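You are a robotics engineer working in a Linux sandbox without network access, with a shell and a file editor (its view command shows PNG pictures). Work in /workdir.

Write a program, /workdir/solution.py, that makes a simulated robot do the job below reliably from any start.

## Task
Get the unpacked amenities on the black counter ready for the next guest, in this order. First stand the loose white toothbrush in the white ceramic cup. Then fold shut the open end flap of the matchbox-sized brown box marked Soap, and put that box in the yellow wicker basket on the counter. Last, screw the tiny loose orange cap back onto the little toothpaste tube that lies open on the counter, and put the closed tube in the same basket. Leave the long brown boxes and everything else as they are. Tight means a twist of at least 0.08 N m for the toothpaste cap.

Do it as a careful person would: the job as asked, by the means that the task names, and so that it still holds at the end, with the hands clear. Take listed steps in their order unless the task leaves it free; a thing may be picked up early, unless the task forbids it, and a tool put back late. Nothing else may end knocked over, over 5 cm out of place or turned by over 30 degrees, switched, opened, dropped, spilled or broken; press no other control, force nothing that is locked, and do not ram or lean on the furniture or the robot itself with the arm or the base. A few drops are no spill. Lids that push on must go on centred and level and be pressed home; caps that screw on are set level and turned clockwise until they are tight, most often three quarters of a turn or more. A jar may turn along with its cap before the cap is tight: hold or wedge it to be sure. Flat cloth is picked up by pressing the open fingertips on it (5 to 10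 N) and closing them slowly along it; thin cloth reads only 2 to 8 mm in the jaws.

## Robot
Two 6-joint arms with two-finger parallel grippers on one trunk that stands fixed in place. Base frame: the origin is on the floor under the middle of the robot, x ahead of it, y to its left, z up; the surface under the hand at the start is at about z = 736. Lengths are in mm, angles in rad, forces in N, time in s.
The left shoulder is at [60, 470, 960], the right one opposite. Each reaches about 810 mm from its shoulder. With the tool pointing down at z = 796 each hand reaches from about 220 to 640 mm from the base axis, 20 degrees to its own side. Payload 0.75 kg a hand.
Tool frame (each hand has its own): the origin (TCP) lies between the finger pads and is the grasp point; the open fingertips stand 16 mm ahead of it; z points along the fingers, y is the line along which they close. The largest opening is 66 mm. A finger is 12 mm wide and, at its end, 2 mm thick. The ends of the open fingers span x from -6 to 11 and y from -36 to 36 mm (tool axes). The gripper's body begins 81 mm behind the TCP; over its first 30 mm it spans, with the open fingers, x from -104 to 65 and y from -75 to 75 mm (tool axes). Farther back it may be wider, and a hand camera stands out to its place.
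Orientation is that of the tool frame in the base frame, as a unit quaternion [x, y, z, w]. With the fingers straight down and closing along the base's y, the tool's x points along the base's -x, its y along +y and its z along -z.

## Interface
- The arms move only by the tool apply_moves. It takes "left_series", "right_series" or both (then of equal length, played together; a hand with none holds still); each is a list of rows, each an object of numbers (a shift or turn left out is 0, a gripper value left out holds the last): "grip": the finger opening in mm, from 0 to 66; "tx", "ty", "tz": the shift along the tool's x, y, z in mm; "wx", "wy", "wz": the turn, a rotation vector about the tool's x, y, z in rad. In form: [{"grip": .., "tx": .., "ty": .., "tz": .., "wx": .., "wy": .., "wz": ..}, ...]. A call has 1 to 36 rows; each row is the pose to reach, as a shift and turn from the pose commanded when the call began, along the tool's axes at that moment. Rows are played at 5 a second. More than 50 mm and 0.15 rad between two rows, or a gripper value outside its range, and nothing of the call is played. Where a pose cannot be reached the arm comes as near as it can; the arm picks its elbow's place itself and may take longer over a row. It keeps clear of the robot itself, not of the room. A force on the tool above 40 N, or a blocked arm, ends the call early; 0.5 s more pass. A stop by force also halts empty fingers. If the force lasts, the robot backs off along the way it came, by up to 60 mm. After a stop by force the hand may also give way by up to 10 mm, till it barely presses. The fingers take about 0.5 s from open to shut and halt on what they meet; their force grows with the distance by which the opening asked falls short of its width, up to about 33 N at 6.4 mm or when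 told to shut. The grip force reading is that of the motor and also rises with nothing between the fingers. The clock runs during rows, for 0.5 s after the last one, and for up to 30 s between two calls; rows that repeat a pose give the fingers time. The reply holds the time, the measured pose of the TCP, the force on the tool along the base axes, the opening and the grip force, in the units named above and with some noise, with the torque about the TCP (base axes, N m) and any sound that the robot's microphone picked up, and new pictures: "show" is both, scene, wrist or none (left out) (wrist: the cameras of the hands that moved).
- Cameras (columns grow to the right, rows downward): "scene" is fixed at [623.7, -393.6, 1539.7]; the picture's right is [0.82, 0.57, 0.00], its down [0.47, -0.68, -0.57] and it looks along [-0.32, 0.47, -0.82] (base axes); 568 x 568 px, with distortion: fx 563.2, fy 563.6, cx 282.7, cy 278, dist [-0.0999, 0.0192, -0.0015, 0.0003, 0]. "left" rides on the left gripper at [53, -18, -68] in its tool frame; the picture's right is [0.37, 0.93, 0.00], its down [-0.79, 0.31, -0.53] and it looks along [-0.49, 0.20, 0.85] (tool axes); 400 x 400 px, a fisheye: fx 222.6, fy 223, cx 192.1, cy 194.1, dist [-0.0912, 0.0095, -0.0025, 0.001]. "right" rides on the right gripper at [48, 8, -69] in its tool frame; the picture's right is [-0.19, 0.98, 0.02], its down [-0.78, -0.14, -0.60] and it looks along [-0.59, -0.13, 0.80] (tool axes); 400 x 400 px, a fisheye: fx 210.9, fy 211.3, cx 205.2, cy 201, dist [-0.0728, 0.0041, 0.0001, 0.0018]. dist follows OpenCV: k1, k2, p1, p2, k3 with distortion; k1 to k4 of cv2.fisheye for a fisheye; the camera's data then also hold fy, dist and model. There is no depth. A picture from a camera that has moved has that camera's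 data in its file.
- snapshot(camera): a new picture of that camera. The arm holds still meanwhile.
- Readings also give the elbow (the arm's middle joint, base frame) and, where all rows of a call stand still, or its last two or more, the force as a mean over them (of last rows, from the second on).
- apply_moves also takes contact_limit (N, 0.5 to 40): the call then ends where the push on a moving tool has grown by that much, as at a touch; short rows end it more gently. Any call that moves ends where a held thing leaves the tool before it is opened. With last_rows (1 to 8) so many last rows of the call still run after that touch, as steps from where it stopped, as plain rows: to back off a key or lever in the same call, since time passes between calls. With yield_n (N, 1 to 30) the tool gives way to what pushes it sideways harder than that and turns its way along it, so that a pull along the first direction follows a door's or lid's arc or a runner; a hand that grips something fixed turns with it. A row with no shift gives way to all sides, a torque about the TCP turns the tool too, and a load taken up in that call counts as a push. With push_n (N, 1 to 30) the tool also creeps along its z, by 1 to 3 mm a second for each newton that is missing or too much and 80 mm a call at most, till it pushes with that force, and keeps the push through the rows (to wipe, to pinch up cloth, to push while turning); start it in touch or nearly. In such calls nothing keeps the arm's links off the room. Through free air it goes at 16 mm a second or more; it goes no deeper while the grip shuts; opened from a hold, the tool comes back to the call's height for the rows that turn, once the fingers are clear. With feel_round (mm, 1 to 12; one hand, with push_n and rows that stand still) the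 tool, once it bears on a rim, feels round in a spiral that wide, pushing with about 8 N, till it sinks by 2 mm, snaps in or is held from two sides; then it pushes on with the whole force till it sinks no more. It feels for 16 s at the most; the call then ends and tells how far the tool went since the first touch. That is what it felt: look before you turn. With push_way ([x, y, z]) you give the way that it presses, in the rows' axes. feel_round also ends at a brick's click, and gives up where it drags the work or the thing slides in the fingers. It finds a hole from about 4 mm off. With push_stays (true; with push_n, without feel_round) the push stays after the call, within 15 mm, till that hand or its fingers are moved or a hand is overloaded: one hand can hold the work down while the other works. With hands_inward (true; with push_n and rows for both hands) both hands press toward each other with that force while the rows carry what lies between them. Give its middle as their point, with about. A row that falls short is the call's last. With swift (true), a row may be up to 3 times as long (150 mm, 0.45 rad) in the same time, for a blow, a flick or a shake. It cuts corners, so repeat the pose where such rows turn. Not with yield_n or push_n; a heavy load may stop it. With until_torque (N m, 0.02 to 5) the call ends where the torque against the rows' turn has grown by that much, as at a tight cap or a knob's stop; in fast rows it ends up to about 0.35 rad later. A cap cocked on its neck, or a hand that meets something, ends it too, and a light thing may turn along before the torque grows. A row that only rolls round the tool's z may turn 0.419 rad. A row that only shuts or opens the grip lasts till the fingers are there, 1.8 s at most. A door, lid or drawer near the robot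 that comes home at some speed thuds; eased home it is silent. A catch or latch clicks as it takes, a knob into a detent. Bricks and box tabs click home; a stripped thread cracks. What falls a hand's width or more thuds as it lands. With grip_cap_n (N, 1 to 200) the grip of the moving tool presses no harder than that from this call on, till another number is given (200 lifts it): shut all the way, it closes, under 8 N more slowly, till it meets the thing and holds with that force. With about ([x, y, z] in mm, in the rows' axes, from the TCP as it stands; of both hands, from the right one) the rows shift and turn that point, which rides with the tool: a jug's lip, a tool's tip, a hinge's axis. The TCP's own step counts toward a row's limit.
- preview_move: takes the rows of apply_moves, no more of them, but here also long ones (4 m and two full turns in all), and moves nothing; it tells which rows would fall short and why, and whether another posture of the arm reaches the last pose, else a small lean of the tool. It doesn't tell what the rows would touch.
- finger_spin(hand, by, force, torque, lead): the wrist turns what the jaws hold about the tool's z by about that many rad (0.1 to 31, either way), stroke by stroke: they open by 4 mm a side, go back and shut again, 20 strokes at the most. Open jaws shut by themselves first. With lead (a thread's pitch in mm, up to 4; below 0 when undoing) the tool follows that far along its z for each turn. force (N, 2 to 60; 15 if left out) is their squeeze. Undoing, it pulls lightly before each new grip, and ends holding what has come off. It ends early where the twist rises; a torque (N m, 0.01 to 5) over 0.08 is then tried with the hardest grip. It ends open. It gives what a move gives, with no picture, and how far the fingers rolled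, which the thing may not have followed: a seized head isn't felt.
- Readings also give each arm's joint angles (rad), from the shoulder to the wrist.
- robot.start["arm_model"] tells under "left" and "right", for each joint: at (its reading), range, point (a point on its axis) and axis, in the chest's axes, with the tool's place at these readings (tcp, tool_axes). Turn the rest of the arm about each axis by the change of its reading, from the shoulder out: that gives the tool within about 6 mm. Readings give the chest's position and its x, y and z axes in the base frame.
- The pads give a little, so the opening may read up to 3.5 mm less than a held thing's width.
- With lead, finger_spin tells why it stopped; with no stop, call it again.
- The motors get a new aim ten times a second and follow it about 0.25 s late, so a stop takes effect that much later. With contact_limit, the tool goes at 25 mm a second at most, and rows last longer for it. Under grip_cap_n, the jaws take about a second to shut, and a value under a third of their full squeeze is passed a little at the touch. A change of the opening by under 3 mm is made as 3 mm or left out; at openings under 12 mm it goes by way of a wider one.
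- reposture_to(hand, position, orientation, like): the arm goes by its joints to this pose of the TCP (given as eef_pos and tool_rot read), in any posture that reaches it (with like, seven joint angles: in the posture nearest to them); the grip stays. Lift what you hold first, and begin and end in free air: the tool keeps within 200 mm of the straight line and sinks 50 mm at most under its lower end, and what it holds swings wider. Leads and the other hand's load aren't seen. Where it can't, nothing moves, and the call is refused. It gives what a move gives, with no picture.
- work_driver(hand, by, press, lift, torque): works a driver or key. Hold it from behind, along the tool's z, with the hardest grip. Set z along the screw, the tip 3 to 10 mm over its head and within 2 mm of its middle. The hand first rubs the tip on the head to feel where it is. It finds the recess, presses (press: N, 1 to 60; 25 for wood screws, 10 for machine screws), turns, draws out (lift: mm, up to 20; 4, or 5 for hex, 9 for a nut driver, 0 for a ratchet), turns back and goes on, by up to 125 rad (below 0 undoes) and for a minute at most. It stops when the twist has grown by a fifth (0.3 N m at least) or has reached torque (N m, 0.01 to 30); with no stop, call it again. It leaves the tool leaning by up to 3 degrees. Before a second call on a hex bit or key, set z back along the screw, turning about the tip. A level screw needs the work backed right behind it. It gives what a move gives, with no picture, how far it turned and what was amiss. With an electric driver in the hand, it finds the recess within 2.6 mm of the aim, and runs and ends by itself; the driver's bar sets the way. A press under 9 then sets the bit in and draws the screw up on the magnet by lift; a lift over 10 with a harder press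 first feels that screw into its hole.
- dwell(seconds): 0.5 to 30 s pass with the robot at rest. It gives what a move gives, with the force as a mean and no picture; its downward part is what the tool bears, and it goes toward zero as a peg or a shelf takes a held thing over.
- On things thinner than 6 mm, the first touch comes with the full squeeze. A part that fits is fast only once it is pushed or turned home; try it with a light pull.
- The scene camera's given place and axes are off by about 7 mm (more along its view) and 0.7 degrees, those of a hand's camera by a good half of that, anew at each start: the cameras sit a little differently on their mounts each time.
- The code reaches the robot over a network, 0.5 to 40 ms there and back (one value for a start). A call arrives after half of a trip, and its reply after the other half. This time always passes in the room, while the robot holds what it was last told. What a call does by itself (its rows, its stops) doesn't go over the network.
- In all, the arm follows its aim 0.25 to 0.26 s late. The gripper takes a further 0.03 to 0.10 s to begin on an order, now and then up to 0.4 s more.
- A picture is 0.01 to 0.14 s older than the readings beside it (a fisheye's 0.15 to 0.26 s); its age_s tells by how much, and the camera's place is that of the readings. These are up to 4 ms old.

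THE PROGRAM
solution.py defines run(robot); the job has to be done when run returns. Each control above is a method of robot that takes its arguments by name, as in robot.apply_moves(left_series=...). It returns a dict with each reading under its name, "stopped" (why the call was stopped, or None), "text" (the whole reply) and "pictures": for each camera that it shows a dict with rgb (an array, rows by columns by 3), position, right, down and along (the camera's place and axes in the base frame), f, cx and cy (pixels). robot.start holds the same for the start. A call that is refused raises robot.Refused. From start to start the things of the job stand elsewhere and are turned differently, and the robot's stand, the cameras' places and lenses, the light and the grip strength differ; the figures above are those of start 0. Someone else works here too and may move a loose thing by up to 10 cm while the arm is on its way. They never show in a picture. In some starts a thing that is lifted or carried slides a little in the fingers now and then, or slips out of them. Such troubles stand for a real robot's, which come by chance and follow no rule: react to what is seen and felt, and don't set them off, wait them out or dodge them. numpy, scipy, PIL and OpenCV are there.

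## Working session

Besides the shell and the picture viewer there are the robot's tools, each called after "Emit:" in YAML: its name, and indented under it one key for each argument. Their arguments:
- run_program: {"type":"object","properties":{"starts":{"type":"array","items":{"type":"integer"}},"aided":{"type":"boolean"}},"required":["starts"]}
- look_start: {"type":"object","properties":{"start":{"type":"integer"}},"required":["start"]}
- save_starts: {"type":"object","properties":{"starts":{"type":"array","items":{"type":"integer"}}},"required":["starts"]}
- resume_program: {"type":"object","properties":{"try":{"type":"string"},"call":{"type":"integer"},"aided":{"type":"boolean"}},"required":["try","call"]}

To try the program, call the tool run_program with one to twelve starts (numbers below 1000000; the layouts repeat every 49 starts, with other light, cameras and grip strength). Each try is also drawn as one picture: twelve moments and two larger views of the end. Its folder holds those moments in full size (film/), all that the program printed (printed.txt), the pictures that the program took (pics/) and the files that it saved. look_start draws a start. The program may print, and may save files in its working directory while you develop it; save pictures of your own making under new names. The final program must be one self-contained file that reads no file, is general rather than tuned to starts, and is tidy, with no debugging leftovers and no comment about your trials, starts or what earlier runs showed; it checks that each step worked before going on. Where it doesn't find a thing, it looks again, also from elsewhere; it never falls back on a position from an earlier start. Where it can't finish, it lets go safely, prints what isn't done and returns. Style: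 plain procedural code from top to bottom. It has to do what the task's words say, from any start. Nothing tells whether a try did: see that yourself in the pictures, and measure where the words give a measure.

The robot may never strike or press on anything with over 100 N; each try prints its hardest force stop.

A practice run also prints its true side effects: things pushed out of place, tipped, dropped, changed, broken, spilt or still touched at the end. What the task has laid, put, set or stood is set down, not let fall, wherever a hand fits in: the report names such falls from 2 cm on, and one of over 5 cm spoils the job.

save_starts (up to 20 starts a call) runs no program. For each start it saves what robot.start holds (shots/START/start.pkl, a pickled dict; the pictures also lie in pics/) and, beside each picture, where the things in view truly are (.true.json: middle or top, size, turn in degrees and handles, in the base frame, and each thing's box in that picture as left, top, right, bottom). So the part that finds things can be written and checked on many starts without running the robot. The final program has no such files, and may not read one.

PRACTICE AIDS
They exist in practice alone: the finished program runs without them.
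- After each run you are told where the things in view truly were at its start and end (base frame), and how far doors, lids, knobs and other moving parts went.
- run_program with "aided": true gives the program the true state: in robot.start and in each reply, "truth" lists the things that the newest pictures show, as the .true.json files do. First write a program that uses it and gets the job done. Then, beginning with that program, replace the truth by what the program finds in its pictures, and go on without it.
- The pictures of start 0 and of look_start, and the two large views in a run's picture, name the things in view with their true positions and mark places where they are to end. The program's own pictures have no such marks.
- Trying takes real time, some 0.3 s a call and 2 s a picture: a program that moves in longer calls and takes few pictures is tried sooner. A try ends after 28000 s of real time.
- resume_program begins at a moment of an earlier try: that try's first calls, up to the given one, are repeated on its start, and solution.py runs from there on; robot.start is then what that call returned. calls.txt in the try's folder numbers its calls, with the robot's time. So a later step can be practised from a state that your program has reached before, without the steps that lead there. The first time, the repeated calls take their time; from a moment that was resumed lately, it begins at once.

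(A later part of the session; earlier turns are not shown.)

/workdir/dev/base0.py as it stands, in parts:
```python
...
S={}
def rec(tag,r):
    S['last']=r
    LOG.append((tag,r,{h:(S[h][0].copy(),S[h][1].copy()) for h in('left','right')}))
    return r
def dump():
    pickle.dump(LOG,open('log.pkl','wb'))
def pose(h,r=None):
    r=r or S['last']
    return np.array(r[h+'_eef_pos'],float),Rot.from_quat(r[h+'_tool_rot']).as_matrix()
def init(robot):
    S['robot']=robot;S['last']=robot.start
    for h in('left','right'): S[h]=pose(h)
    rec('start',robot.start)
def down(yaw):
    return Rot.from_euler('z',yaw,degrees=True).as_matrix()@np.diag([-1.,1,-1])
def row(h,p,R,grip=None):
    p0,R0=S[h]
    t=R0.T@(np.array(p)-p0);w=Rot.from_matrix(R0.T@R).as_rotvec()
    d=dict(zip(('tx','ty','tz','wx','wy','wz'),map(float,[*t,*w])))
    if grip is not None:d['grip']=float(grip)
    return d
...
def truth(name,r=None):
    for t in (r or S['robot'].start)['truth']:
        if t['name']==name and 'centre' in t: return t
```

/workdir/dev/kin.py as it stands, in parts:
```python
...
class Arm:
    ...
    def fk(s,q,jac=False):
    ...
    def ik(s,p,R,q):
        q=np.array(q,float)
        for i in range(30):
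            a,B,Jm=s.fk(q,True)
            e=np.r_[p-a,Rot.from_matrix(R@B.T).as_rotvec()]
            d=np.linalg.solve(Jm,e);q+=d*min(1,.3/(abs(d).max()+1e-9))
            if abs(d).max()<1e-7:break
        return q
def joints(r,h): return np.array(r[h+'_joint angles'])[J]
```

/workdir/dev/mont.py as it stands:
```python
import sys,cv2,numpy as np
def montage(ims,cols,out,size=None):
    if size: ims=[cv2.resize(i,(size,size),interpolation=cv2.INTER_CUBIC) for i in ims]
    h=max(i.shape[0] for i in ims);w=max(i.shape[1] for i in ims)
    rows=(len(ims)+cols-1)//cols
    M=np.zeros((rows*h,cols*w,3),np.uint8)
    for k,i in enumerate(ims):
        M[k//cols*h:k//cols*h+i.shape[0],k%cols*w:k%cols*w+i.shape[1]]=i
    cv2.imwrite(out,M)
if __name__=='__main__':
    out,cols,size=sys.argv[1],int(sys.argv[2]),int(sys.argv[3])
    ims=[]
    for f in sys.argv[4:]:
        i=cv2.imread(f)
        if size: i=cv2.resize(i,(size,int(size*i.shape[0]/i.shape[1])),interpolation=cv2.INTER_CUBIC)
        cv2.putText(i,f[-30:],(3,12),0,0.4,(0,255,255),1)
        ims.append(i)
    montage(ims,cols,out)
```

```bash
cd /workdir && tail -1 runs/003_start0/printed.txt | cut -c1-300; cat > dev/an1.py <<'E'
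import pickle,sys;sys.path.insert(0,'dev')
from kin import *
np.set_printoptions(suppress=True,linewidth=200,precision=1)
L=pickle.load(open(sys.argv[1]+'/log.pkl','rb'));h=sys.argv[2]
A=Arm(L[0][1],h)
for i,(tag,r,c) in enumerate(L):
    if not eval(sys.argv[3]): continue
    q=joints(r,h);qc=A.ik(*c[h],q);p,R=A.fk(q)
    print(i,tag,'p',np.array(r[h+'_eef_pos']),'e',r[h+'_eef_pos']-c[h][0],'dq',np.round((qc-q)*1000).astype(int),'F',np.array(r[h+'_wrist_force']), 'fk%.1f'%np.linalg.norm(p-r[h+'_eef_pos']))
E
python3 dev/an1.py runs/003_start0 right 'i<64 or i>133'
```

```text
{'stopped': None, 'text': 'right hand would fall short: row 1 (row 1: joint 2 at its end (1 is at the shoulder); short by 92.0 mm and 0.0 rad; no clear posture reaches the last pose from here)', 'right hand would fall short': 'row 1 (row 1: joint 2 at its end (1 is at the shoulder); short by 92.0 mm
0 start p [ 277.4  -85.4 1063.9] e [0. 0. 0.] dq [ 0  0 -1  2  1 -1] F [-0.5  0.7  0.5] fk0.3
1 a p [ 330.4 -126.   867. ] e [0.4 4.  7. ] dq [-3 12  6 -4 -1 -3] F [2.1 3.1 6.4] fk0.3
2 dwell p [ 330.7 -126.1  866.7] e [0.7 3.9 6.7] dq [-3 12  6 -2 -1 -3] F [2.4 3.4 5.8] fk0.5
3 dwell p [ 330.7 -126.1  866.7] e [0.7 3.9 6.7] dq [-3 12  6 -2 -1 -3] F [2.5 2.5 5.9] fk0.5
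4 dwell p [ 330.7 -126.1  866.7] e [0.7 3.9 6.7] dq [-3 12  6 -2 -1 -3] F [0.5 3.2 4.9] fk0.5
5 dwell p [ 330.7 -126.1  866.7] e [0.7 3.9 6.7] dq [-3 12  6 -2 -1 -3] F [2.4 3.3 6.3] fk0.5
6 dwell p [ 330.7 -126.1  866.7] e [0.7 3.9 6.7] dq [-3 12  6 -2 -1 -3] F [1.3 2.8 5.8] fk0.5
7 dwell p [ 330.7 -126.1  866.7] e [0.7 3.9 6.7] dq [-3 12  6 -2 -1 -3] F [2.3 3.4 6.5] fk0.5
8 dwell p [ 330.7 -126.1  866.7] e [0.7 3.9 6.7] dq [-3 12  6 -2 -1 -3] F [2.  2.4 5.5] fk0.5
9 dwell p [ 330.7 -126.1  866.7] e [0.7 3.9 6.7] dq [-3 12  6 -2 -1 -3] F [1.7 3.1 6. ] fk0.5
10 still p [ 330.7 -126.2  866.7] e [0.7 3.8 6.7] dq [-3 12  6 -2 -1 -3] F [2.7 1.8 5.8] fk0.5
11 still p [ 330.7 -126.2  866.7] e [0.7 3.8 6.7] dq [-3 12  6 -2 -1 -3] F [2.1 2.7 5.8] fk0.5
12 still p [ 330.7 -126.2  866.7] e [0.7 3.8 6.7] dq [-3 12  6 -2 -1 -3] F [1.5 2.8 6.1] fk0.5
13 still p [ 330.7 -126.2  866.7] e [0.7 3.8 6.7] dq [-3 12  6 -2 -1 -3] F [2.2 3.4 5.5] fk0.5
14 s2 p [ 330.5 -126.5  866.7] e [0.5 3.5 4.7] dq [-3  9  4 -2  4 -3] F [-1.6 -1.5  1.6] fk0.4
15 s2 p [ 330.2 -127.3  866.8] e [0.2 2.7 2.8] dq [-3  6  2 -2  5 -3] F [0.3 1.3 1.4] fk0.2
16 s2 p [ 329.6 -128.   866.7] e [-0.4  2.   0.7] dq [-3  3  0 -2  6 -3] F [ 1.6  3.4 -0.3] fk0.3
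17 s2 p [ 328.7 -129.2  866.9] e [-1.3  0.8 -1.1] dq [-3 -1 -3 -2  5 -3] F [-1.9 -1.7 -3.1] fk0.1
18 s2 p [ 328.  -130.1  866.6] e [-2.  -0.1 -3.4] dq [-3 -4 -5 -2  5 -3] F [-3.1 -2.5 -3.2] fk0.5
19 s2 p [ 327.6 -130.5  866.8] e [-2.4 -0.5 -5.2] dq [-3 -7 -8 -2  5 -3] F [-3.2 -3.6 -3.9] fk0.5
20 s2 p [ 327.  -131.5  866.8] e [-3.  -1.5 -7.2] dq [ -3 -10 -10  -2   5  -3] F [-4.6 -4.5 -6.9] fk0.4
21 s2 p [ 326.6 -131.9  867.4] e [-3.4 -1.9 -8.6] dq [ -3 -13 -10  -2   4  -3] F [-3.7 -5.2 -6.6] fk0.4
22 s2 p [ 326.2 -132.4  867.7] e [ -3.8  -2.4 -10.3] dq [ -3 -16 -10  -2   6  -3] F [-3.  -3.5 -8.4] fk0.9
23 s2 p [ 326.3 -132.3  869.1] e [ -3.7  -2.3 -10.9] dq [ -3 -19  -9  -2   3  -3] F [-3.2 -3.5 -7.8] fk0.3
24 s2 p [ 326.3 -132.3  869.1] e [-3.7 -2.3 -8.9] dq [ -3 -16  -6  -2  -3  -3] F [-2.3 -1.8 -6.7] fk0.3
25 s2 p [ 326.7 -131.8  869. ] e [-3.3 -1.8 -7. ] dq [ -3 -13  -4  -2  -5  -3] F [-0.7  1.4 -4.1] fk0.4
26 s2 p [ 327.3 -130.9  869.1] e [-2.7 -0.9 -4.9] dq [ -3 -10  -1  -2  -5  -3] F [-2.1 -0.7 -3.2] fk0.4
27 s2 p [ 328.3 -129.8  869.2] e [-1.7  0.2 -2.8] dq [-2 -7  1 -2 -3 -3] F [ 1.7  2.9 -0.8] fk0.4
28 s2 p [ 329.5 -128.8  868.9] e [-0.5  1.2 -1.1] dq [-2 -4  4 -2 -1 -3] F [3.4 4.4 1.4] fk0.5
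29 s2 p [ 329.7 -128.6  868.9] e [-0.3  1.4  0.9] dq [-2 -1  6 -2 -4 -3] F [1.2 3.3 2.2] fk0.6
30 s2 p [ 330.3 -127.5  869.2] e [0.3 2.5 3.2] dq [-2  3  9 -2 -5 -3] F [4.9 6.8 4.4] fk0.3
31 s2 p [ 331.  -126.6  868.6] e [1.  3.4 4.6] dq [-2  6  9 -2 -2 -3] F [3.7 4.9 4.3] fk0.4
32 s2 p [ 331.1 -126.7  867.5] e [1.1 3.3 5.5] dq [-2  9  7 -2  0 -3] F [3.1 3.6 5.5] fk0.3
33 s2 p [ 331.3 -126.5  867.3] e [1.3 3.5 7.3] dq [-2 12  8 -2 -2 -3] F [1.9 3.3 6.3] fk0.4
34 s2 p [ 331.1 -126.2  865.7] e [1.1 3.8 7.7] dq [-2 14  8 -2 -4 -3] F [1.2 2.7 5.5] fk0.7
35 s2 p [ 330.9 -126.8  864. ] e [0.9 3.2 8. ] dq [-2 15  8 -2 -2 -3] F [1.7 2.8 6.1] fk0.8
36 s2 p [ 331.2 -126.6  861.8] e [1.2 3.4 7.8] dq [-2 13 10 -2 -4 -3] F [1.4 1.6 6.2] fk0.8
37 s2 p [ 331.4 -126.4  858.9] e [1.4 3.6 6.9] dq [-2 12  8 -2 -1 -3] F [1.4 3.9 5.5] fk0.2
38 s2 p [ 331.4 -126.2  857.7] e [1.4 3.8 7.7] dq [-2 11 10 -2 -3 -3] F [1.7 2.6 5.7] fk0.4
39 s2 p [ 331.2 -126.5  855.7] e [1.2 3.5 7.7] dq [-2 13  7 -2 -1 -3] F [1.8 2.5 6.3] fk0.5
40 s2 p [ 330.8 -126.9  853.7] e [0.8 3.1 7.7] dq [-2 15  5 -2 -2 -3] F [1.7 1.7 5.9] fk0.3
41 s2 p [ 331.  -126.7  851.5] e [1.  3.3 7.5] dq [-2 13  6 -2 -2 -3] F [2.6 3.5 5.7] fk0.4
42 s2 p [ 331.2 -126.5  849.6] e [1.2 3.5 7.6] dq [-2 13  8 -2 -3 -3] F [2.9 3.5 5.9] fk0.5
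43 s2 p [ 331.  -126.6  847.6] e [1.  3.4 7.6] dq [-2 15  5 -2 -2 -3] F [2.3 2.7 6.3] fk0.3
44 s2 p [ 330.8 -126.6  847.2] e [0.8 3.4 5.2] dq [-2  9  3 -2  4 -3] F [-1.4 -0.2  2.6] fk0.6
45 s2 p [ 330.6 -127.5  847.1] e [0.6 2.5 3.1] dq [-2  6  1 -2  5 -3] F [-1.3 -1.5  1.7] fk0.3
46 s2 p [ 329.8 -128.   847.1] e [-0.2  2.   1.1] dq [-2  2  0 -2  5 -3] F [-2.8 -2.4 -0.3] fk0.5
47 s2 p [ 329.2 -128.8  847.2] e [-0.8  1.2 -0.8] dq [-2 -1 -2 -2  6 -3] F [-2.8 -1.9 -0.9] fk0.6
48 s2 p [ 328.7 -129.7  847.1] e [-1.3  0.3 -2.9] dq [-2 -5 -4 -2  5 -3] F [-3.  -4.4 -3.3] fk0.6
49 s2 p [ 327.7 -131.   847.2] e [-2.3 -1.  -4.8] dq [-2 -8 -6 -2  4 -3] F [-4.  -5.6 -4.5] fk0.4
50 s2 p [ 327.3 -131.7  847.4] e [-2.7 -1.7 -6.6] dq [ -2 -12  -6  -2   2  -3] F [-5.  -5.8 -5.9] fk0.1
51 s2 p [ 326.9 -132.2  847.5] e [-3.1 -2.2 -8.5] dq [ -2 -15  -8  -2   5  -3] F [-3.  -2.5 -6.7] fk0.1
52 s2 p [ 326.7 -132.3  848.4] e [-3.3 -2.3 -9.6] dq [ -2 -18  -8  -2   5  -3] F [-3.4 -3.5 -6.9] fk0.3
53 s2 p [ 327.  -131.8  849.6] e [ -3.   -1.8 -10.4] dq [ -2 -22  -4  -2   3  -3] F [-4.3 -3.7 -7.9] fk0.4
54 s0 p [ 327.9 -131.9  850.1] e [-4.1 -1.9 -9.9] dq [ -3 -18  -9  -2   6  -4] F [-4.  -3.3 -7.6] fk0.4
55 s0 p [ 330.3 -131.9  851.2] e [-3.7 -1.9 -8.8] dq [ -3 -15 -11  -2   6  -3] F [-4.6 -4.3 -7. ] fk0.3
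56 s0 p [ 331.9 -131.5  852.5] e [-4.1 -1.5 -7.5] dq [ -5 -11 -12  -2   7  -4] F [-5.4 -5.5 -5.6] fk0.5
57 s0 p [ 334.7 -131.7  854.6] e [-3.3 -1.7 -5.4] dq [ -3  -7 -11  -2   4  -3] F [-5.3 -5.1 -4.8] fk0.7
58 s0 p [ 336.7 -130.4  857. ] e [-3.3 -0.4 -3. ] dq [-3 -4 -8 -2  2 -2] F [-6.8 -6.4 -4.5] fk0.9
59 s0 p [ 339.3 -130.5  858.1] e [-2.7 -0.5 -1.9] dq [-3  0 -9 -2  4 -3] F [-8.9 -8.5 -3.2] fk0.5
60 s0 p [ 341.5 -130.2  859.8] e [-2.5 -0.2 -0.2] dq [-3  4 -8 -2  3 -2] F [-10.1  -9.9  -1.9] fk0.4
61 s0 p [ 343.3 -130.1  861.1] e [-2.7 -0.1  1.1] dq [-3  7 -9 -2  4 -3] F [-10.5 -11.1  -2.1] fk0.5
62 s0 p [ 345.3 -129.8  862.4] e [-2.7  0.2  2.4] dq [ -5  13 -12  -2   7  -4] F [-12.1 -13.1  -0.1] fk0.6
63 s0 p [ 347.7 -129.7  864.1] e [-2.3  0.3  4.1] dq [ -3  15 -10  -2   4  -3] F [-11.8 -12.6  -0.1] fk0.4
134 up p [ 330.2 -130.4  946.1] e [  0.2  -0.4 -13.9] dq [  2 -30  -4  -2   5   2] F [-0.8 -1.7 -8.3] fk0.3
135 dwell p [ 330.2 -130.3  947.2] e [  0.2  -0.3 -12.8] dq [  2 -30   0  -2   1   2] F [ -0.3  -1.2 -11. ] fk0.3
136 dwell p [ 330.2 -130.3  947.2] e [  0.2  -0.3 -12.8] dq [  2 -30   0  -2   1   2] F [-0.3 -2.  -8.5] fk0.3
137 dwell p [ 330.2 -130.3  947.2] e [  0.2  -0.3 -12.8] dq [  2 -30   0  -2   1   2] F [ 0.1 -2.2 -9.2] fk0.3
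138 dwell p [ 330.2 -130.3  947.3] e [  0.2  -0.3 -12.7] dq [  2 -30   0  -2   1   2] F [ 0.  -1.5 -9.3] fk0.4
139 dwell p [ 330.2 -130.3  947.3] e [  0.2  -0.3 -12.7] dq [  2 -30   0  -2   1   2] F [-0.2 -0.8 -9.2] fk0.4
140 dwell p [ 330.2 -130.3  947.3] e [  0.2  -0.3 -12.7] dq [  2 -30   0  -2   1   2] F [  0.9  -1.2 -10.4] fk0.4
141 dwell p [ 330.2 -130.3  947.3] e [  0.2  -0.3 -12.7] dq [  2 -30   0  -2   1   2] F [ 0.3 -1.5 -8.8] fk0.4
142 dwell p [ 330.2 -130.3  947.3] e [  0.2  -0.3 -12.7] dq [  2 -30   0  -2   1   2] F [ 0.9 -2.2 -9.8] fk0.4
143 far p [329.8  -2.  802.4] e [-0.2 -2.   2.4] dq [ 2  9 -9  1 -1  1] F [-10.9 -18.8   3.4] fk0.6
144 dwell p [330.4  -0.  802.1] e [ 0.4 -0.   2.1] dq [ 0  4  0  1 -1 -1] F [-11.2 -20.4   2. ] fk0.2
145 dwell p [330.4  -0.  802.1] e [ 0.4 -0.   2.1] dq [ 0  4  0  1 -1 -1] F [-11.1 -21.4   2.8] fk0.2
146 dwell p [330.4  -0.  802.1] e [ 0.4 -0.   2.1] dq [ 0  4  0  1 -1 -1] F [-10.2 -21.7   2. ] fk0.2
147 dwell p [330.4  -0.  802.1] e [ 0.4 -0.   2.1] dq [ 0  4  0  1 -1 -1] F [-11.1 -21.1   3.1] fk0.2
148 dwell p [330.4  -0.  802.1] e [ 0.4 -0.   2.1] dq [ 0  4  0  1 -1 -1] F [-12.1 -20.8   3.2] fk0.2
149 dwell p [330.4  -0.  802.1] e [ 0.4 -0.   2.1] dq [ 0  4  0  1 -1 -1] F [-10.9 -20.7   2.1] fk0.2
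150 dwell p [330.4  -0.  802.1] e [ 0.4 -0.   2.1] dq [ 0  4  0  1 -1 -1] F [-11.8 -20.3   1.9] fk0.2
151 dwell p [330.4  -0.  802.1] e [ 0.4 -0.   2.1] dq [ 0  4  0  1 -1 -1] F [-11.4 -20.    2.1] fk0.2
```

```bash
cd /workdir && cat dev/base0.py dev/kin.py - > solution.py <<'E'
def jmove(tag,h,A,q1,show='wrist',grip=None):
    q0=A.ik(*S[h],joints(S['last'],h))
    n=2
    while True:
        P=[A.fk(q0+(q1-q0)*s) for s in np.linspace(0,1,n+1)]
        if all(np.linalg.norm(a[0]-b[0])<40 and Rot.from_matrix(a[1].T@b[1]).magnitude()<.14 for a,b in zip(P,P[1:])):break
        n+=1
    P=P[1:]+[P[-1]]*3
    while P:
        part,P=P[:20],P[20:]
        r=S['robot'].apply_moves(**{h+'_series':[row(h,*x,grip) for x in part]},show='none' if P else show)
        S[h]=part[-1]
        if r['stopped']: print(r['stopped']);S[h]=pose(h,r);break
    return rec(tag,r)
def run(robot):
    init(robot)
    rng=np.random.default_rng(1)
    try:
        z0=truth('soap box')['foot_top_z'][0]
        A={h:Arm(robot.start,h) for h in('left','right')}
        park={'left':np.array([330.,420,1050]),'right':np.array([300.,-400,1080])}
        for h,o,sg in(('right','left',-1),('left','right',1)):
            jmove('park',o,A[o],A[o].ik(park[o],down(0),joints(S['last'],o)),'none')
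            k=0
            while k<36:
                p=np.array([rng.uniform(320,520),sg*rng.uniform(-40,230),z0+rng.uniform(90,280)])
                if p[0]>420 and p[2]<z0+170:continue
                tilt=rng.normal(size=2)*(0 if k<10 else 18)
                if np.hypot(*tilt)>45 or (np.hypot(*tilt)>20 and p[2]<z0+170):continue
                R=Rot.from_rotvec([*tilt,0],degrees=True).as_matrix()@down(0)
                q=A[h].ik(p,R,joints(robot.start,h))
                if np.linalg.norm(A[h].fk(q)[0]-p)>.1 or q[1]>1.1 or q[2]<.75 or not .4<q[4]<2.0 or abs(q[3])>1.2:continue
                q[5]=np.clip(q[5]+rng.normal()*(.3 if k<4 else .9),-2.9,2.9)
                if A[h].fk(q)[1][0,0]>.3 and p[2]<z0+170:continue
                jmove('cal',h,A[h],q);k+=1
    finally:
        dump()
E
```

```text
(no output)
```

Emit:
run_program:
  starts: [0,1,2]
  aided: true

```text
start 0: the program ran to its end; ended at 230 s after 79 calls; force stops 0; side effects: none; picture: runs/004_start0/film.png
truly, at the start (base frame, mm): toothbrush middle [408.0, -126.0, 743.0], turned -18.0 degrees; toothbrush cup top [565.0, -154.0, 742.0], turned -86.0 degrees; right end flap middle [313.0, 146.0, 757.0], turned to 121.2 degrees (shut 0.0, open 165.0); soap box middle [317.0, 180.0, 744.0], turned -97.0 degrees; counter basket middle [539.0, 101.0, 771.0], turned 82.0 degrees; toothpaste tube middle [339.0, -27.0, 743.0], turned 4.0 degrees; toothpaste cap middle [310.0, -42.0, 742.0], turned -67.0 degrees; shampoo bottle cap middle [585.0, 262.0, 804.0], turned -46.0 degrees; toothbrush cup middle [565.0, -154.0, 786.0], turned -86.0 degrees; body wash bottle cap middle [595.0, 323.0, 804.0], turned -58.0 degrees; small shampoo bottle middle [585.0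, 262.0, 772.0], turned -46.0 degrees; lotion bottle cap middle [576.0, 392.0, 804.0], turned -55.0 degrees
truly, at the end (base frame, mm): toothbrush middle [408.0, -126.0, 743.0], turned -18.0 degrees; toothbrush cup top [565.0, -154.0, 742.0], turned -86.0 degrees; right end flap middle [313.0, 146.0, 757.0], turned to 121.2 degrees (shut 0.0, open 165.0); soap box middle [317.0, 180.0, 744.0], turned -97.0 degrees; counter basket middle [539.0, 101.0, 771.0], turned 82.0 degrees; toothpaste tube middle [339.0, -27.0, 743.0], turned 4.0 degrees; toothpaste cap middle [310.0, -42.0, 742.0], turned -67.0 degrees; toothbrush cup middle [565.0, -154.0, 786.0], turned -86.0 degrees; left end flap middle [647.0, -86.0, 742.0], turned to -0.0 degrees (shut 0.0, open 165.0); shampoo bottle cap middle [585.0, 262.0, 804.0], turned -46.0 degrees; small shampoo bottle middle [585.0, 262.0, 772.0], turned -46.0 degrees; comb box middle [651.0, -182.0, 742.0], turned 92.0 degrees; right end flap middle [714.0, -80.0, 745.0], turned to -0.0 degrees (shut 0.0, open 165.0); body wash bottle cap middle [595.0, 323.0, 804.0], turned -58.0 degrees; small body wash bottle middle [595.0, 323.0, 772.0], turned -58.0 degrees; spray bottle middle [785.0, 19.0, 871.0], turned -73.0 degrees
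truly, parts that move: right end flap turns from 0 (shut) to 165 (open) degrees: 121.2 at the start, 121.2 to 121.2 on the way, 121.2 at the end; spray bottle trigger turns from 0 (shut) to 20 (open) degrees: -0 at the start, -0 to -0 on the way, -0 at the end; right end flap turns from 0 (shut) to 165 (open) degrees: 121.2 at the start, 121.2 to 121.2 on the way, 121.2 at the end; left end flap turns from 0 (shut) to 165 (open) degrees: -0 at the start, -0 to -0 on the way, -0 at the end; right end flap turns from 0 (shut) to 165 (open) degrees: -0 at the start, -0 to -0 on the way, -0 at the end; left end flap turns from 0 (shut) to 165 (open) degrees: -0 at the start, -0 to -0 on the way, -0 at the end; left end flap turns from 0 (shut) to 165 (open) degrees: -0 at the start, -0 to -0 on the way, -0 at the end

start 1: the program ran to its end; ended at 229 s after 79 calls; force stops 0; side effects: none; picture: runs/004_start1/film.png
truly, at the start (base frame, mm): toothbrush middle [465.0, -210.0, 740.0], turned 110.0 degrees; toothbrush cup top [607.0, -216.0, 739.0], turned -106.0 degrees; right end flap middle [412.0, 103.0, 755.0], turned to 128.4 degrees (shut 0.0, open 165.0); soap box middle [409.0, 135.0, 741.0], turned -84.0 degrees; counter basket middle [589.0, 8.0, 768.0], turned -112.0 degrees; toothpaste tube middle [398.0, -69.0, 740.0], turned -3.0 degrees; toothpaste cap middle [354.0, -91.0, 739.0], turned -65.0 degrees; toothbrush cup middle [607.0, -216.0, 783.0], turned -106.0 degrees; left end flap middle [406.0, 160.0, 741.0], turned to -0.0 degrees (shut 0.0, open 165.0); left end flap middle [695.0, -172.0, 739.0], turned to -0.0 degrees (shut 0.0, open 165.0)
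truly, at the end (base frame, mm): toothbrush middle [465.0, -210.0, 740.0], turned 110.0 degrees; toothbrush cup top [607.0, -216.0, 739.0], turned -106.0 degrees; right end flap middle [412.0, 103.0, 755.0], turned to 128.4 degrees (shut 0.0, open 165.0); soap box middle [409.0, 135.0, 741.0], turned -84.0 degrees; counter basket middle [589.0, 8.0, 768.0], turned -112.0 degrees; toothpaste tube middle [398.0, -69.0, 740.0], turned -3.0 degrees; toothpaste cap middle [354.0, -91.0, 739.0], turned -65.0 degrees; left end flap middle [406.0, 160.0, 741.0], turned to -0.0 degrees (shut 0.0, open 165.0); shampoo bottle cap middle [677.0, 184.0, 801.0], turned -137.0 degrees; toothbrush cup middle [607.0, -216.0, 783.0], turned -106.0 degrees; small shampoo bottle middle [677.0, 184.0, 769.0], turned -137.0 degrees; body wash bottle cap middle [686.0, 247.0, 801.0], turned -37.0 degrees; left end flap middle [695.0, -172.0, 739.0], turned to -0.0 degrees (shut 0.0, open 165.0); small body wash bottle middle [686.0, 247.0, 769.0], turned -37.0 degrees; small steel bin middle [609.0, -485.0, 825.0], turned -93.0 degrees; lotion bottle cap middle [681.0, 329.0, 801.0], turned -33.0 degrees
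truly, parts that move: right end flap turns from 0 (shut) to 165 (open) degrees: 128.4 at the start, 128.4 to 128.4 on the way, 128.4 at the end; left end flap turns from 0 (shut) to 165 (open) degrees: -0 at the start, -0 to -0 on the way, -0 at the end; left end flap turns from 0 (shut) to 165 (open) degrees: -0 at the start, -0 to -0 on the way, -0 at the end; right end flap turns from 0 (shut) to 165 (open) degrees: 128.4 at the start, 128.4 to 128.4 on the way, 128.4 at the end; right end flap turns from 0 (shut) to 165 (open) degrees: -0 at the start, -0 to -0 on the way, -0 at the end; spray bottle trigger turns from 0 (shut) to 20 (open) degrees: -0 at the start, -0 to -0 on the way, -0 at the end; left end flap turns from 0 (shut) to 165 (open) degrees: -0 at the start, -0 to -0 on the way, -0 at the end

start 2: the program ran to its end; ended at 225 s after 79 calls; force stops 0; side effects: none; picture: runs/004_start2/film.png
truly, at the start (base frame, mm): toothbrush middle [438.0, -175.0, 735.0], turned 14.0 degrees; toothbrush cup top [645.0, -149.0, 735.0], turned -101.0 degrees; right end flap middle [395.0, 125.0, 750.0], turned to 122.0 degrees (shut 0.0, open 165.0); soap box middle [401.0, 158.0, 737.0], turned -100.0 degrees; counter basket middle [596.0, 70.0, 764.0], turned 95.0 degrees; toothpaste tube middle [428.0, -33.0, 736.0], turned 5.0 degrees; toothpaste cap middle [390.0, -53.0, 735.0], turned -104.0 degrees; shampoo bottle cap middle [655.0, 253.0, 797.0], turned -92.0 degrees
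truly, at the end (base frame, mm): toothbrush middle [438.0, -175.0, 735.0], turned 14.0 degrees; toothbrush cup top [645.0, -149.0, 735.0], turned -101.0 degrees; right end flap middle [395.0, 125.0, 750.0], turned to 122.0 degrees (shut 0.0, open 165.0); soap box middle [401.0, 158.0, 737.0], turned -100.0 degrees; counter basket middle [596.0, 70.0, 764.0], turned 95.0 degrees; toothpaste tube middle [428.0, -33.0, 736.0], turned 5.0 degrees; toothpaste cap middle [390.0, -53.0, 735.0], turned -104.0 degrees; toothbrush cup middle [645.0, -149.0, 779.0], turned -101.0 degrees; shampoo bottle cap middle [655.0, 253.0, 797.0], turned -92.0 degrees; small shampoo bottle middle [655.0, 253.0, 765.0], turned -92.0 degrees; left end flap middle [737.0, -83.0, 734.0], turned to -0.0 degrees (shut 0.0, open 165.0); body wash bottle cap middle [659.0, 332.0, 797.0], turned -84.0 degrees; comb box middle [741.0, -179.0, 735.0], turned 93.0 degrees; small body wash bottle middle [659.0, 332.0, 765.0], turned -84.0 degrees; top drawer middle [495.0, -272.0, 589.0], slid to 0.0 (shut 0.0, open 380.0); right end flap middle [803.0, -83.0, 738.0], turned to -0.0 degrees (shut 0.0, open 165.0)
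truly, parts that move: right end flap turns from 0 (shut) to 165 (open) degrees: 122 at the start, 122 to 122 on the way, 122 at the end; spray bottle trigger turns from 0 (shut) to 20 (open) degrees: -0 at the start, -0 to -0 on the way, -0 at the end; right end flap turns from 0 (shut) to 165 (open) degrees: 122 at the start, 122 to 122 on the way, 122 at the end; left end flap turns from 0 (shut) to 165 (open) degrees: -0 at the start, -0 to -0 on the way, -0 at the end; right end flap turns from 0 (shut) to 165 (open) degrees: -0 at the start, -0 to -0 on the way, -0 at the end; top drawer slides from 0 (shut) to 380 (open) mm: 0 at the start, 0 to 0 on the way, 0 at the end
```

```bash
cd /workdir && cat > dev/cam.py <<'E'
import numpy as np,cv2
from scipy.spatial.transform import Rotation as Rot
def campose(pic):
    R=np.array([pic['right'],pic['down'],pic['along']]).T
    return np.array(pic['position'],float),Rot.from_matrix(R).as_matrix()
def lens(pic,c):
    d=pic['dist']
    if pic['model']=='fisheye':
        r=np.hypot(c[...,0],c[...,1])+1e-12;t=np.arctan2(r,c[...,2]);t2=t*t
        s=t*(1+t2*(d[0]+t2*(d[1]+t2*(d[2]+t2*d[3]))))/r
        x,y=c[...,0]*s,c[...,1]*s
    else:
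        a,b=c[...,0]/c[...,2],c[...,1]/c[...,2];r2=a*a+b*b;s=1+r2*(d[0]+r2*(d[1]+r2*d[4]))
        x=a*s+2*d[2]*a*b+d[3]*(r2+2*a*a);y=b*s+d[2]*(r2+2*b*b)+2*d[3]*a*b
    return np.stack([x*pic['f']+pic['cx'],y*pic['fy']+pic['cy']],-1)
def proj(pic,X,pose=None):
    p,R=pose or campose(pic)
    return lens(pic,(np.asarray(X,float)-p)@R)
def unlens(pic,uv):
    K=np.array([[pic['f'],0,pic['cx']],[0,pic['fy'],pic['cy']],[0,0,1.]]);uv=np.asarray(uv,float).reshape(-1,1,2)
    f=cv2.fisheye.undistortPoints if pic['model']=='fisheye' else cv2.undistortPoints
    n=f(uv,K,np.array(pic['dist'],float)).reshape(-1,2);n=np.c_[n,np.ones(len(n))]
    return n/np.linalg.norm(n,axis=1)[:,None]
def ortho(pic,z,x0,x1,y0,y1,res,pose=None):
    X,Y=np.meshgrid(np.arange(x0,x1,res),np.arange(y0,y1,res),indexing='ij')
    uv=proj(pic,np.stack([X,Y,X*0+z],-1),pose).astype(np.float32)
    return cv2.remap(pic['rgb'],uv[...,0],uv[...,1],cv2.INTER_CUBIC)
E
cat > dev/an2.py <<'E'
import pickle,sys;sys.path.insert(0,'dev')
from kin import *
from cam import *
from scipy.optimize import least_squares
import itertools
np.set_printoptions(suppress=True,linewidth=200,precision=1)
def corners(t):
    R=Rot.from_euler('z',t['yaw'],degrees=True).as_matrix()
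    if t['tilt']>45:R=R@Rot.from_euler('x',90,degrees=True).as_matrix()
    c=np.array(t['centre']);c[2]=(c[2]+np.mean(t['foot_top_z'])*2)/3
    return c+(np.array(list(itertools.product([-.5,.5],repeat=3)))*t['size'])@R.T
if __name__=='__main__':
  L=pickle.load(open(sys.argv[1]+'/log.pkl','rb'))
  for tag,r,c in L:
    if tag!='cal':continue
    (h,pic),=r['pictures'].items()
    T=[t for t in r['truth'] if 'box' in t and 'size' in t and len(t['size'])==3 and min(t['box'])>3 and max(t['box'])<396]
    C=[corners(t) for t in T]
    p,R=campose(pic);tcp=np.array(r[h+'_eef_pos']);Rt=Rot.from_quat(r[h+'_tool_rot']).as_matrix()
    def f(x):
        D=Rot.from_rotvec(x[3:],degrees=True).as_matrix();P=(tcp+x[:3]+D@(p-tcp),D@R)
        return np.concatenate([np.r_[u.min(0),u.max(0)]-t['box'] for t,u in zip(T,[proj(pic,k,P) for k in C])])
    if len(T)<4: continue
    s=least_squares(f,np.zeros(6),loss='soft_l1')
    print(h,len(T),'%.1f'%np.median(abs(s.fun)),np.round(joints(r,h),1),'dp',s.x[:3],'dr',s.x[3:],'tool',Rt.T@s.x[3:])
E
python3 dev/an2.py runs/004_start0
```

```text
(no output)
```

```bash
cd /workdir && ls runs/004_start0/pics | head -12; python3 - <<'E'
import pickle
L=pickle.load(open('runs/004_start0/log.pkl','rb'))
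r=L[5][1];print(r.keys(),r['truth'][:3],r['pictures']['right'].keys())
E
R=runs/004_start1/pics; python3 dev/mont.py /tmp/m.png 4 0 $(ls $R/*_right.png | sed -n '2p;8p;14p;22p') $(ls $R/*_left.png | sed -n '2p;8p;14p;22p')
```

```text
000_left.json
000_left.png
000_right.json
000_right.png
000_scene.json
000_scene.png
002_right.json
002_right.png
003_right.json
003_right.png
005_right.json
005_right.png
dict_keys(['stopped', 'text', 'time_s', 'left_eef_pos', 'left_tool_rot', 'left_wrist_force', 'left_mean force', 'left_wrist_torque', 'left_opening', 'left_grasp_force', 'left_joint angles', 'left_elbow', 'right_eef_pos', 'right_tool_rot', 'right_wrist_force', 'right_mean force', 'right_wrist_torque', 'right_opening', 'right_grasp_force', 'right_joint angles', 'right_elbow', "right joints allow a turn about the tool's z of", 'chest position', 'chest axes', 'truth', 'pictures']) [{'name': 'toothbrush', 'centre': [408.0, -126.0, 743.0], 'size': [177.0, 10.0, 12.0], 'yaw': -18.0, 'tilt': 0, 'foot_top_z': [736.0, 749.0]}, {'name': 'toothbrush cup', 'top': [565.0, -154.0, 742.0], 'size': [40.0, 40.0], 'yaw': -86.0}, {'name': 'right end flap', 'centre': [313.0, 146.0, 757.0], 'handles': [[313.0, 144.0, 759.0]], 'moves': 'turns', 'axis': [-0.99, 0.12, 0.0], 'pivot': [314.0, 154.0, 752.0], 'now': 121.2, 'shut_open': [0.0, 165.0]}] dict_keys(['position', 'right', 'down', 'along', 'f', 'cx', 'cy', 'fy', 'dist', 'model', 'age_s', 'rgb'])
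```

View /tmp/m.png

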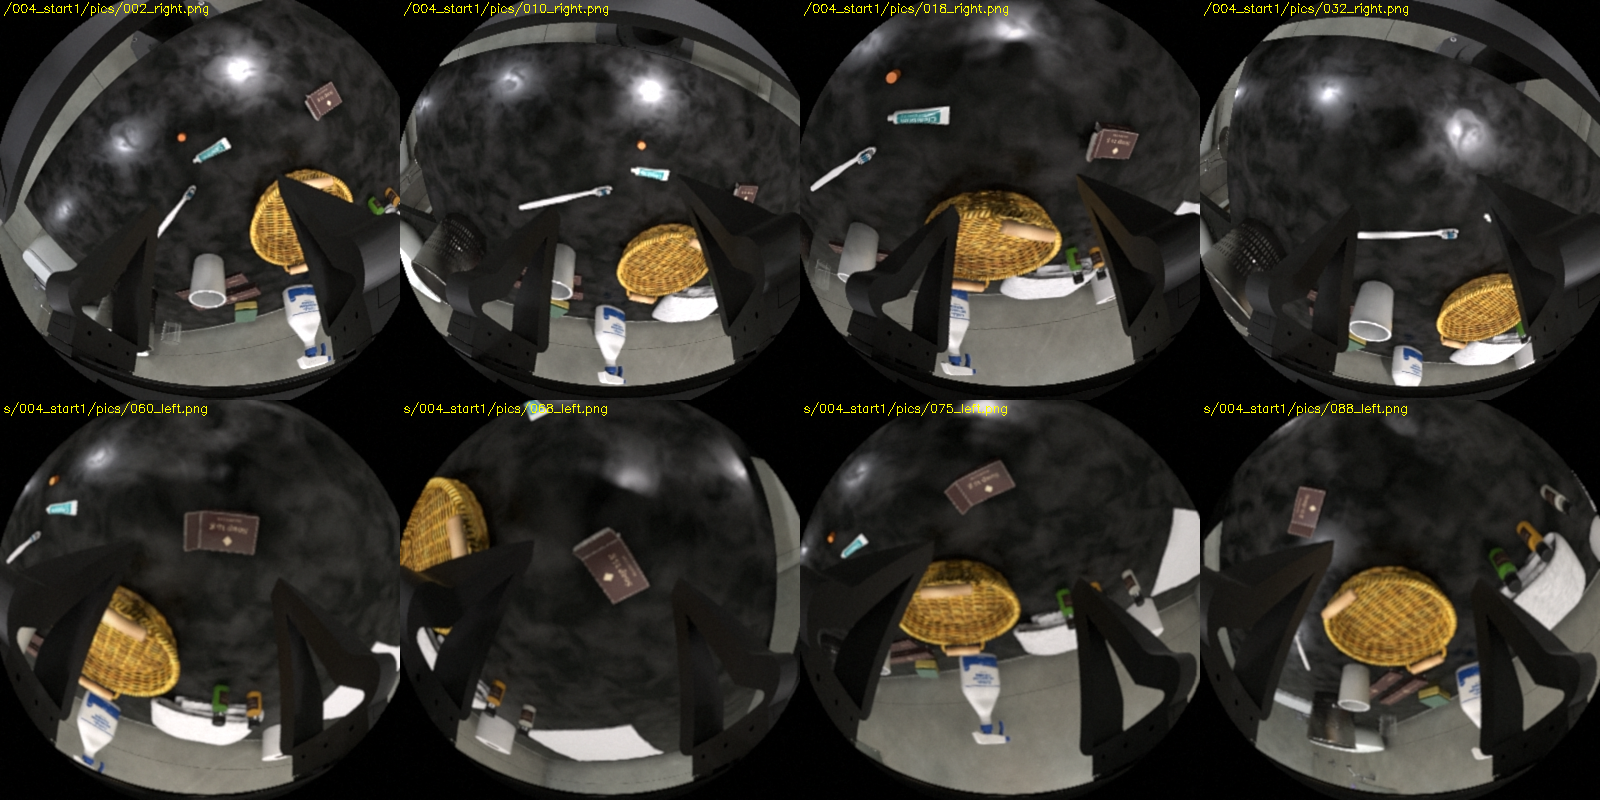

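```bash
cd /workdir && cat > dev/an3.py <<'E'
import pickle,sys,json;sys.path.insert(0,'dev')
from an2 import *
for h in('right','left'):
  for st in range(20):
    r=pickle.load(open(f'shots/{st}/start.pkl','rb'));pic=r['pictures'][h]
    T=[t for t in json.load(open(f'shots/{st}/pics/000_{h}.true.json'))['things'] if 'box' in t and 'size' in t and len(t['size'])==3 and min(t['box'])>3 and max(t['box'])<396 and max(t['size'])<110]
    C=[corners(t) for t in T]
    p,R=campose(pic);tcp=np.array(r[h+'_eef_pos']);Rt=Rot.from_quat(r[h+'_tool_rot']).as_matrix()
    def f(x):
        D=Rot.from_rotvec(x[3:],degrees=True).as_matrix();P=(tcp+x[:3]+D@(p-tcp),D@R)
        return np.concatenate([(u.min(0)+u.max(0)-t['box'][:2]-t['box'][2:])/2 for t,u in zip(T,[proj(pic,k,P) for k in C])]+[x[:3]/3])
    if len(T)<3: continue
    s=least_squares(f,np.zeros(6),loss='soft_l1')
    print(h,st,len(T),'%.1f'%np.median(abs(s.fun)),tcp,'dr',s.x[3:],'cam',Rt.T@(p-tcp),np.round(100*Rt.T@R[:,2]),pic['f'])
E
python3 dev/an3.py
cat > /tmp/t.py <<'E'
import pickle,sys;sys.path.insert(0,'dev')
from cam import *
from mont import montage
L=pickle.load(open('runs/004_start1/log.pkl','rb'))
P=[L[0][1]['pictures']['scene']]+[list(r['pictures'].values())[0] for t,r,c in L if t=='cal']
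ims=[]
for k in (0,1,7,13,37,43):
    o=ortho(P[k],733,220,620,-300,260,1.25).astype(np.float32).mean(2)
    g=np.log(o+8);b=cv2.GaussianBlur(g,(0,0),1.5)-cv2.GaussianBlur(g,(0,0),6)
    b/=np.sqrt(cv2.GaussianBlur(b*b,(0,0),8))+.005
    ims.append(cv2.cvtColor(np.clip(128+60*b,0,255).astype(np.uint8),cv2.COLOR_GRAY2BGR))
montage(ims,3,'/tmp/m.png')
E
python3 /tmp/t.py
```

```text
right 0 3 0.3 [ 277.4  -85.4 1063.9] dr [-2.3  0.8  1. ] cam [ 47.4   8.2 -70.2] [-59. -13.  80.] 210.9
right 1 3 0.3 [ 327.2 -134.5  988.5] dr [2.8 2.3 0.3] cam [ 56.   15.5 -73.1] [-53. -21.  82.] 217.8
right 3 4 0.5 [ 320.7 -148.7 1016.5] dr [-3.2 -5.9  5.6] cam [ 45.3   9.7 -69.1] [-60. -20.  77.] 215.0
right 4 5 0.3 [ 325.4 -141.1 1030.8] dr [ 1.7 -0.  -1.9] cam [ 52.2  15.8 -66.9] [-63. -13.  76.] 233.1
right 5 6 0.8 [ 334.2 -115.5  989.2] dr [ 2.  -0.3 -0.2] cam [ 55.1  14.8 -71.5] [-53. -18.  83.] 209.2
right 6 4 0.7 [ 276.4  -87.4 1056.1] dr [ 1.3 -1.2  4.1] cam [ 55.3  13.7 -73.2] [-55. -21.  81.] 221.3
right 7 3 0.5 [ 332.  -122.3 1020.8] dr [-0.8  0.8 -2.9] cam [ 49.2  12.4 -68.8] [-54. -20.  82.] 216.2
right 8 4 0.4 [ 328.2 -131.6  988.2] dr [-1.2 -1.9 -4.2] cam [ 51.8  10.4 -70. ] [-61. -16.  77.] 222.3
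right 9 4 0.4 [ 329.8 -130.3 1036.6] dr [-0.  -3.5 -4.9] cam [ 45.9  13.3 -68.9] [-54. -17.  83.] 218.0
right 11 4 0.9 [ 428.6 -335.8 1035.1] dr [ 1.1 -3.2  1.9] cam [ 52.8  11.6 -72.3] [-59. -17.  79.] 222.6
right 12 3 0.5 [ 328.1 -133.5 1043.3] dr [-0.6  0.3  4.5] cam [ 47.2  18.4 -70. ] [-58. -17.  79.] 232.4
right 13 4 0.5 [ 316.2 -159.5 1055. ] dr [-0.9  1.9 -2.1] cam [ 51.4  12.3 -71.6] [-58. -19.  79.] 227.3
right 14 4 0.6 [ 314.9 -162.4 1096.7] dr [-0.6 -1.8  2.9] cam [ 44.5  10.9 -68.3] [-60. -13.  79.] 237.9
right 15 4 0.3 [ 358.  -216.  1023.4] dr [2.9 1.  4.9] cam [ 51.4  19.5 -72.4] [-58. -13.  80.] 237.7
right 16 4 0.6 [ 325.5 -140.9 1034.2] dr [ 0.3  2.7 -2.5] cam [ 45.8   8.7 -68.7] [-62. -18.  76.] 206.1
right 17 6 0.6 [ 326.4 -137.   993.1] dr [ 1.4 -1.2 -1.8] cam [ 48.8  14.2 -69.9] [-50. -17.  85.] 220.4
right 18 4 0.5 [ 334.7 -116.4 1027.5] dr [ 2.4  1.  -5.6] cam [ 52.2   8.8 -72.5] [-63. -20.  75.] 235.4
right 19 4 0.4 [ 357.1 -217.5 1050.3] dr [ 2.   3.4 -0.7] cam [ 44.5  13.3 -67.6] [-54. -15.  83.] 221.3
left 0 8 0.4 [ 305.   180.6 1084.2] dr [-1.  -5.9 -0.3] cam [ 53.5 -17.4 -66.4] [-49.  20.  85.] 222.6
left 2 4 0.2 [ 309.7  172.7 1051.9] dr [ 0.2 -0.6  1. ] cam [ 45.3 -14.3 -65.6] [-50.  16.  85.] 231.6
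left 3 8 0.5 [ 332.   124.4 1046.5] dr [-3.6 -3.4  5.5] cam [ 48.2 -16.6 -65.9] [-62.  11.  78.] 203.1
left 4 7 0.3 [ 321.1  148.3 1057.6] dr [-3.2  3.6  2.3] cam [ 55.5 -13.7 -70.5] [-62.  20.  75.] 226.5
left 5 9 0.5 [ 354.2  222.9 1036.7] dr [-2.3 -0.8  1.3] cam [ 50.3 -16.9 -64.6] [-65.  11.  75.] 222.5
left 6 10 0.7 [ 319.5  154.1 1048. ] dr [-1.  -0.4  1.4] cam [ 51.6 -16.  -70.2] [-58.  13.  80.] 227.6
left 7 10 0.7 [ 318.9  154.1 1044.2] dr [-0.7  0.1  0.9] cam [ 56.3 -15.6 -69.6] [-62.  10.  78.] 224.1
left 8 9 0.6 [ 325.7  138.9 1026.6] dr [-2.6 -2.5  0.3] cam [ 54.1 -13.1 -66.7] [-56.   9.  82.] 223.5
left 9 8 0.6 [334.4 117.3 997.3] dr [ 3.2  1.8 -2.2] cam [ 51.7 -19.8 -65.9] [-60.  14.  79.] 217.0
left 10 7 0.4 [ 339.7  103.1 1042.3] dr [-0.4  1.1 -0.5] cam [ 54.7 -11.6 -69.1] [-59.  16.  79.] 225.3
left 11 3 0.0 [ 281.1   70.9 1060.2] dr [-3.1 -0.8  2.6] cam [ 50.4 -11.8 -68.7] [-60.  11.  80.] 215.0
left 12 9 0.7 [ 323.5  145.  1024.3] dr [ 0.9  3.8 -1.3] cam [ 45.4 -16.8 -65.3] [-61.  13.  78.] 221.0
left 13 5 0.4 [ 264.9  119.4 1073.6] dr [-1.5 -1.2 -1.4] cam [ 48.8 -16.  -70.7] [-54.  12.  83.] 232.3
left 14 7 0.4 [340.1  98.  995.4] dr [ 2.  -1.7 -1.3] cam [ 54.9 -10.3 -67.1] [-61.  18.  77.] 215.8
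left 15 5 0.4 [ 330.7  127.8 1053.3] dr [-4.1  0.   2.1] cam [ 52.7 -15.2 -69.3] [-60.  20.  77.] 212.0
left 16 3 0.1 [ 296.9  194.6 1107.8] dr [ 1.8  0.9 -1.1] cam [ 46.4 -13.6 -66.9] [-58.  20.  79.] 227.4
left 17 10 0.9 [ 368.4  197.3 1021.1] dr [0.4 1.7 0.9] cam [ 50.1 -18.  -70.1] [-53.  12.  84.] 229.1
left 18 6 0.5 [ 326.   139.1 1037.9] dr [ 2.4  0.1 -3.9] cam [ 52.8 -19.3 -69.1] [-53.  13.  84.] 224.2
left 19 4 0.6 [ 276.3   89.9 1053.2] dr [ 1.5 -3.5 -3.3] cam [ 54.7 -14.1 -68.2] [-54.  15.  83.] 217.4
```

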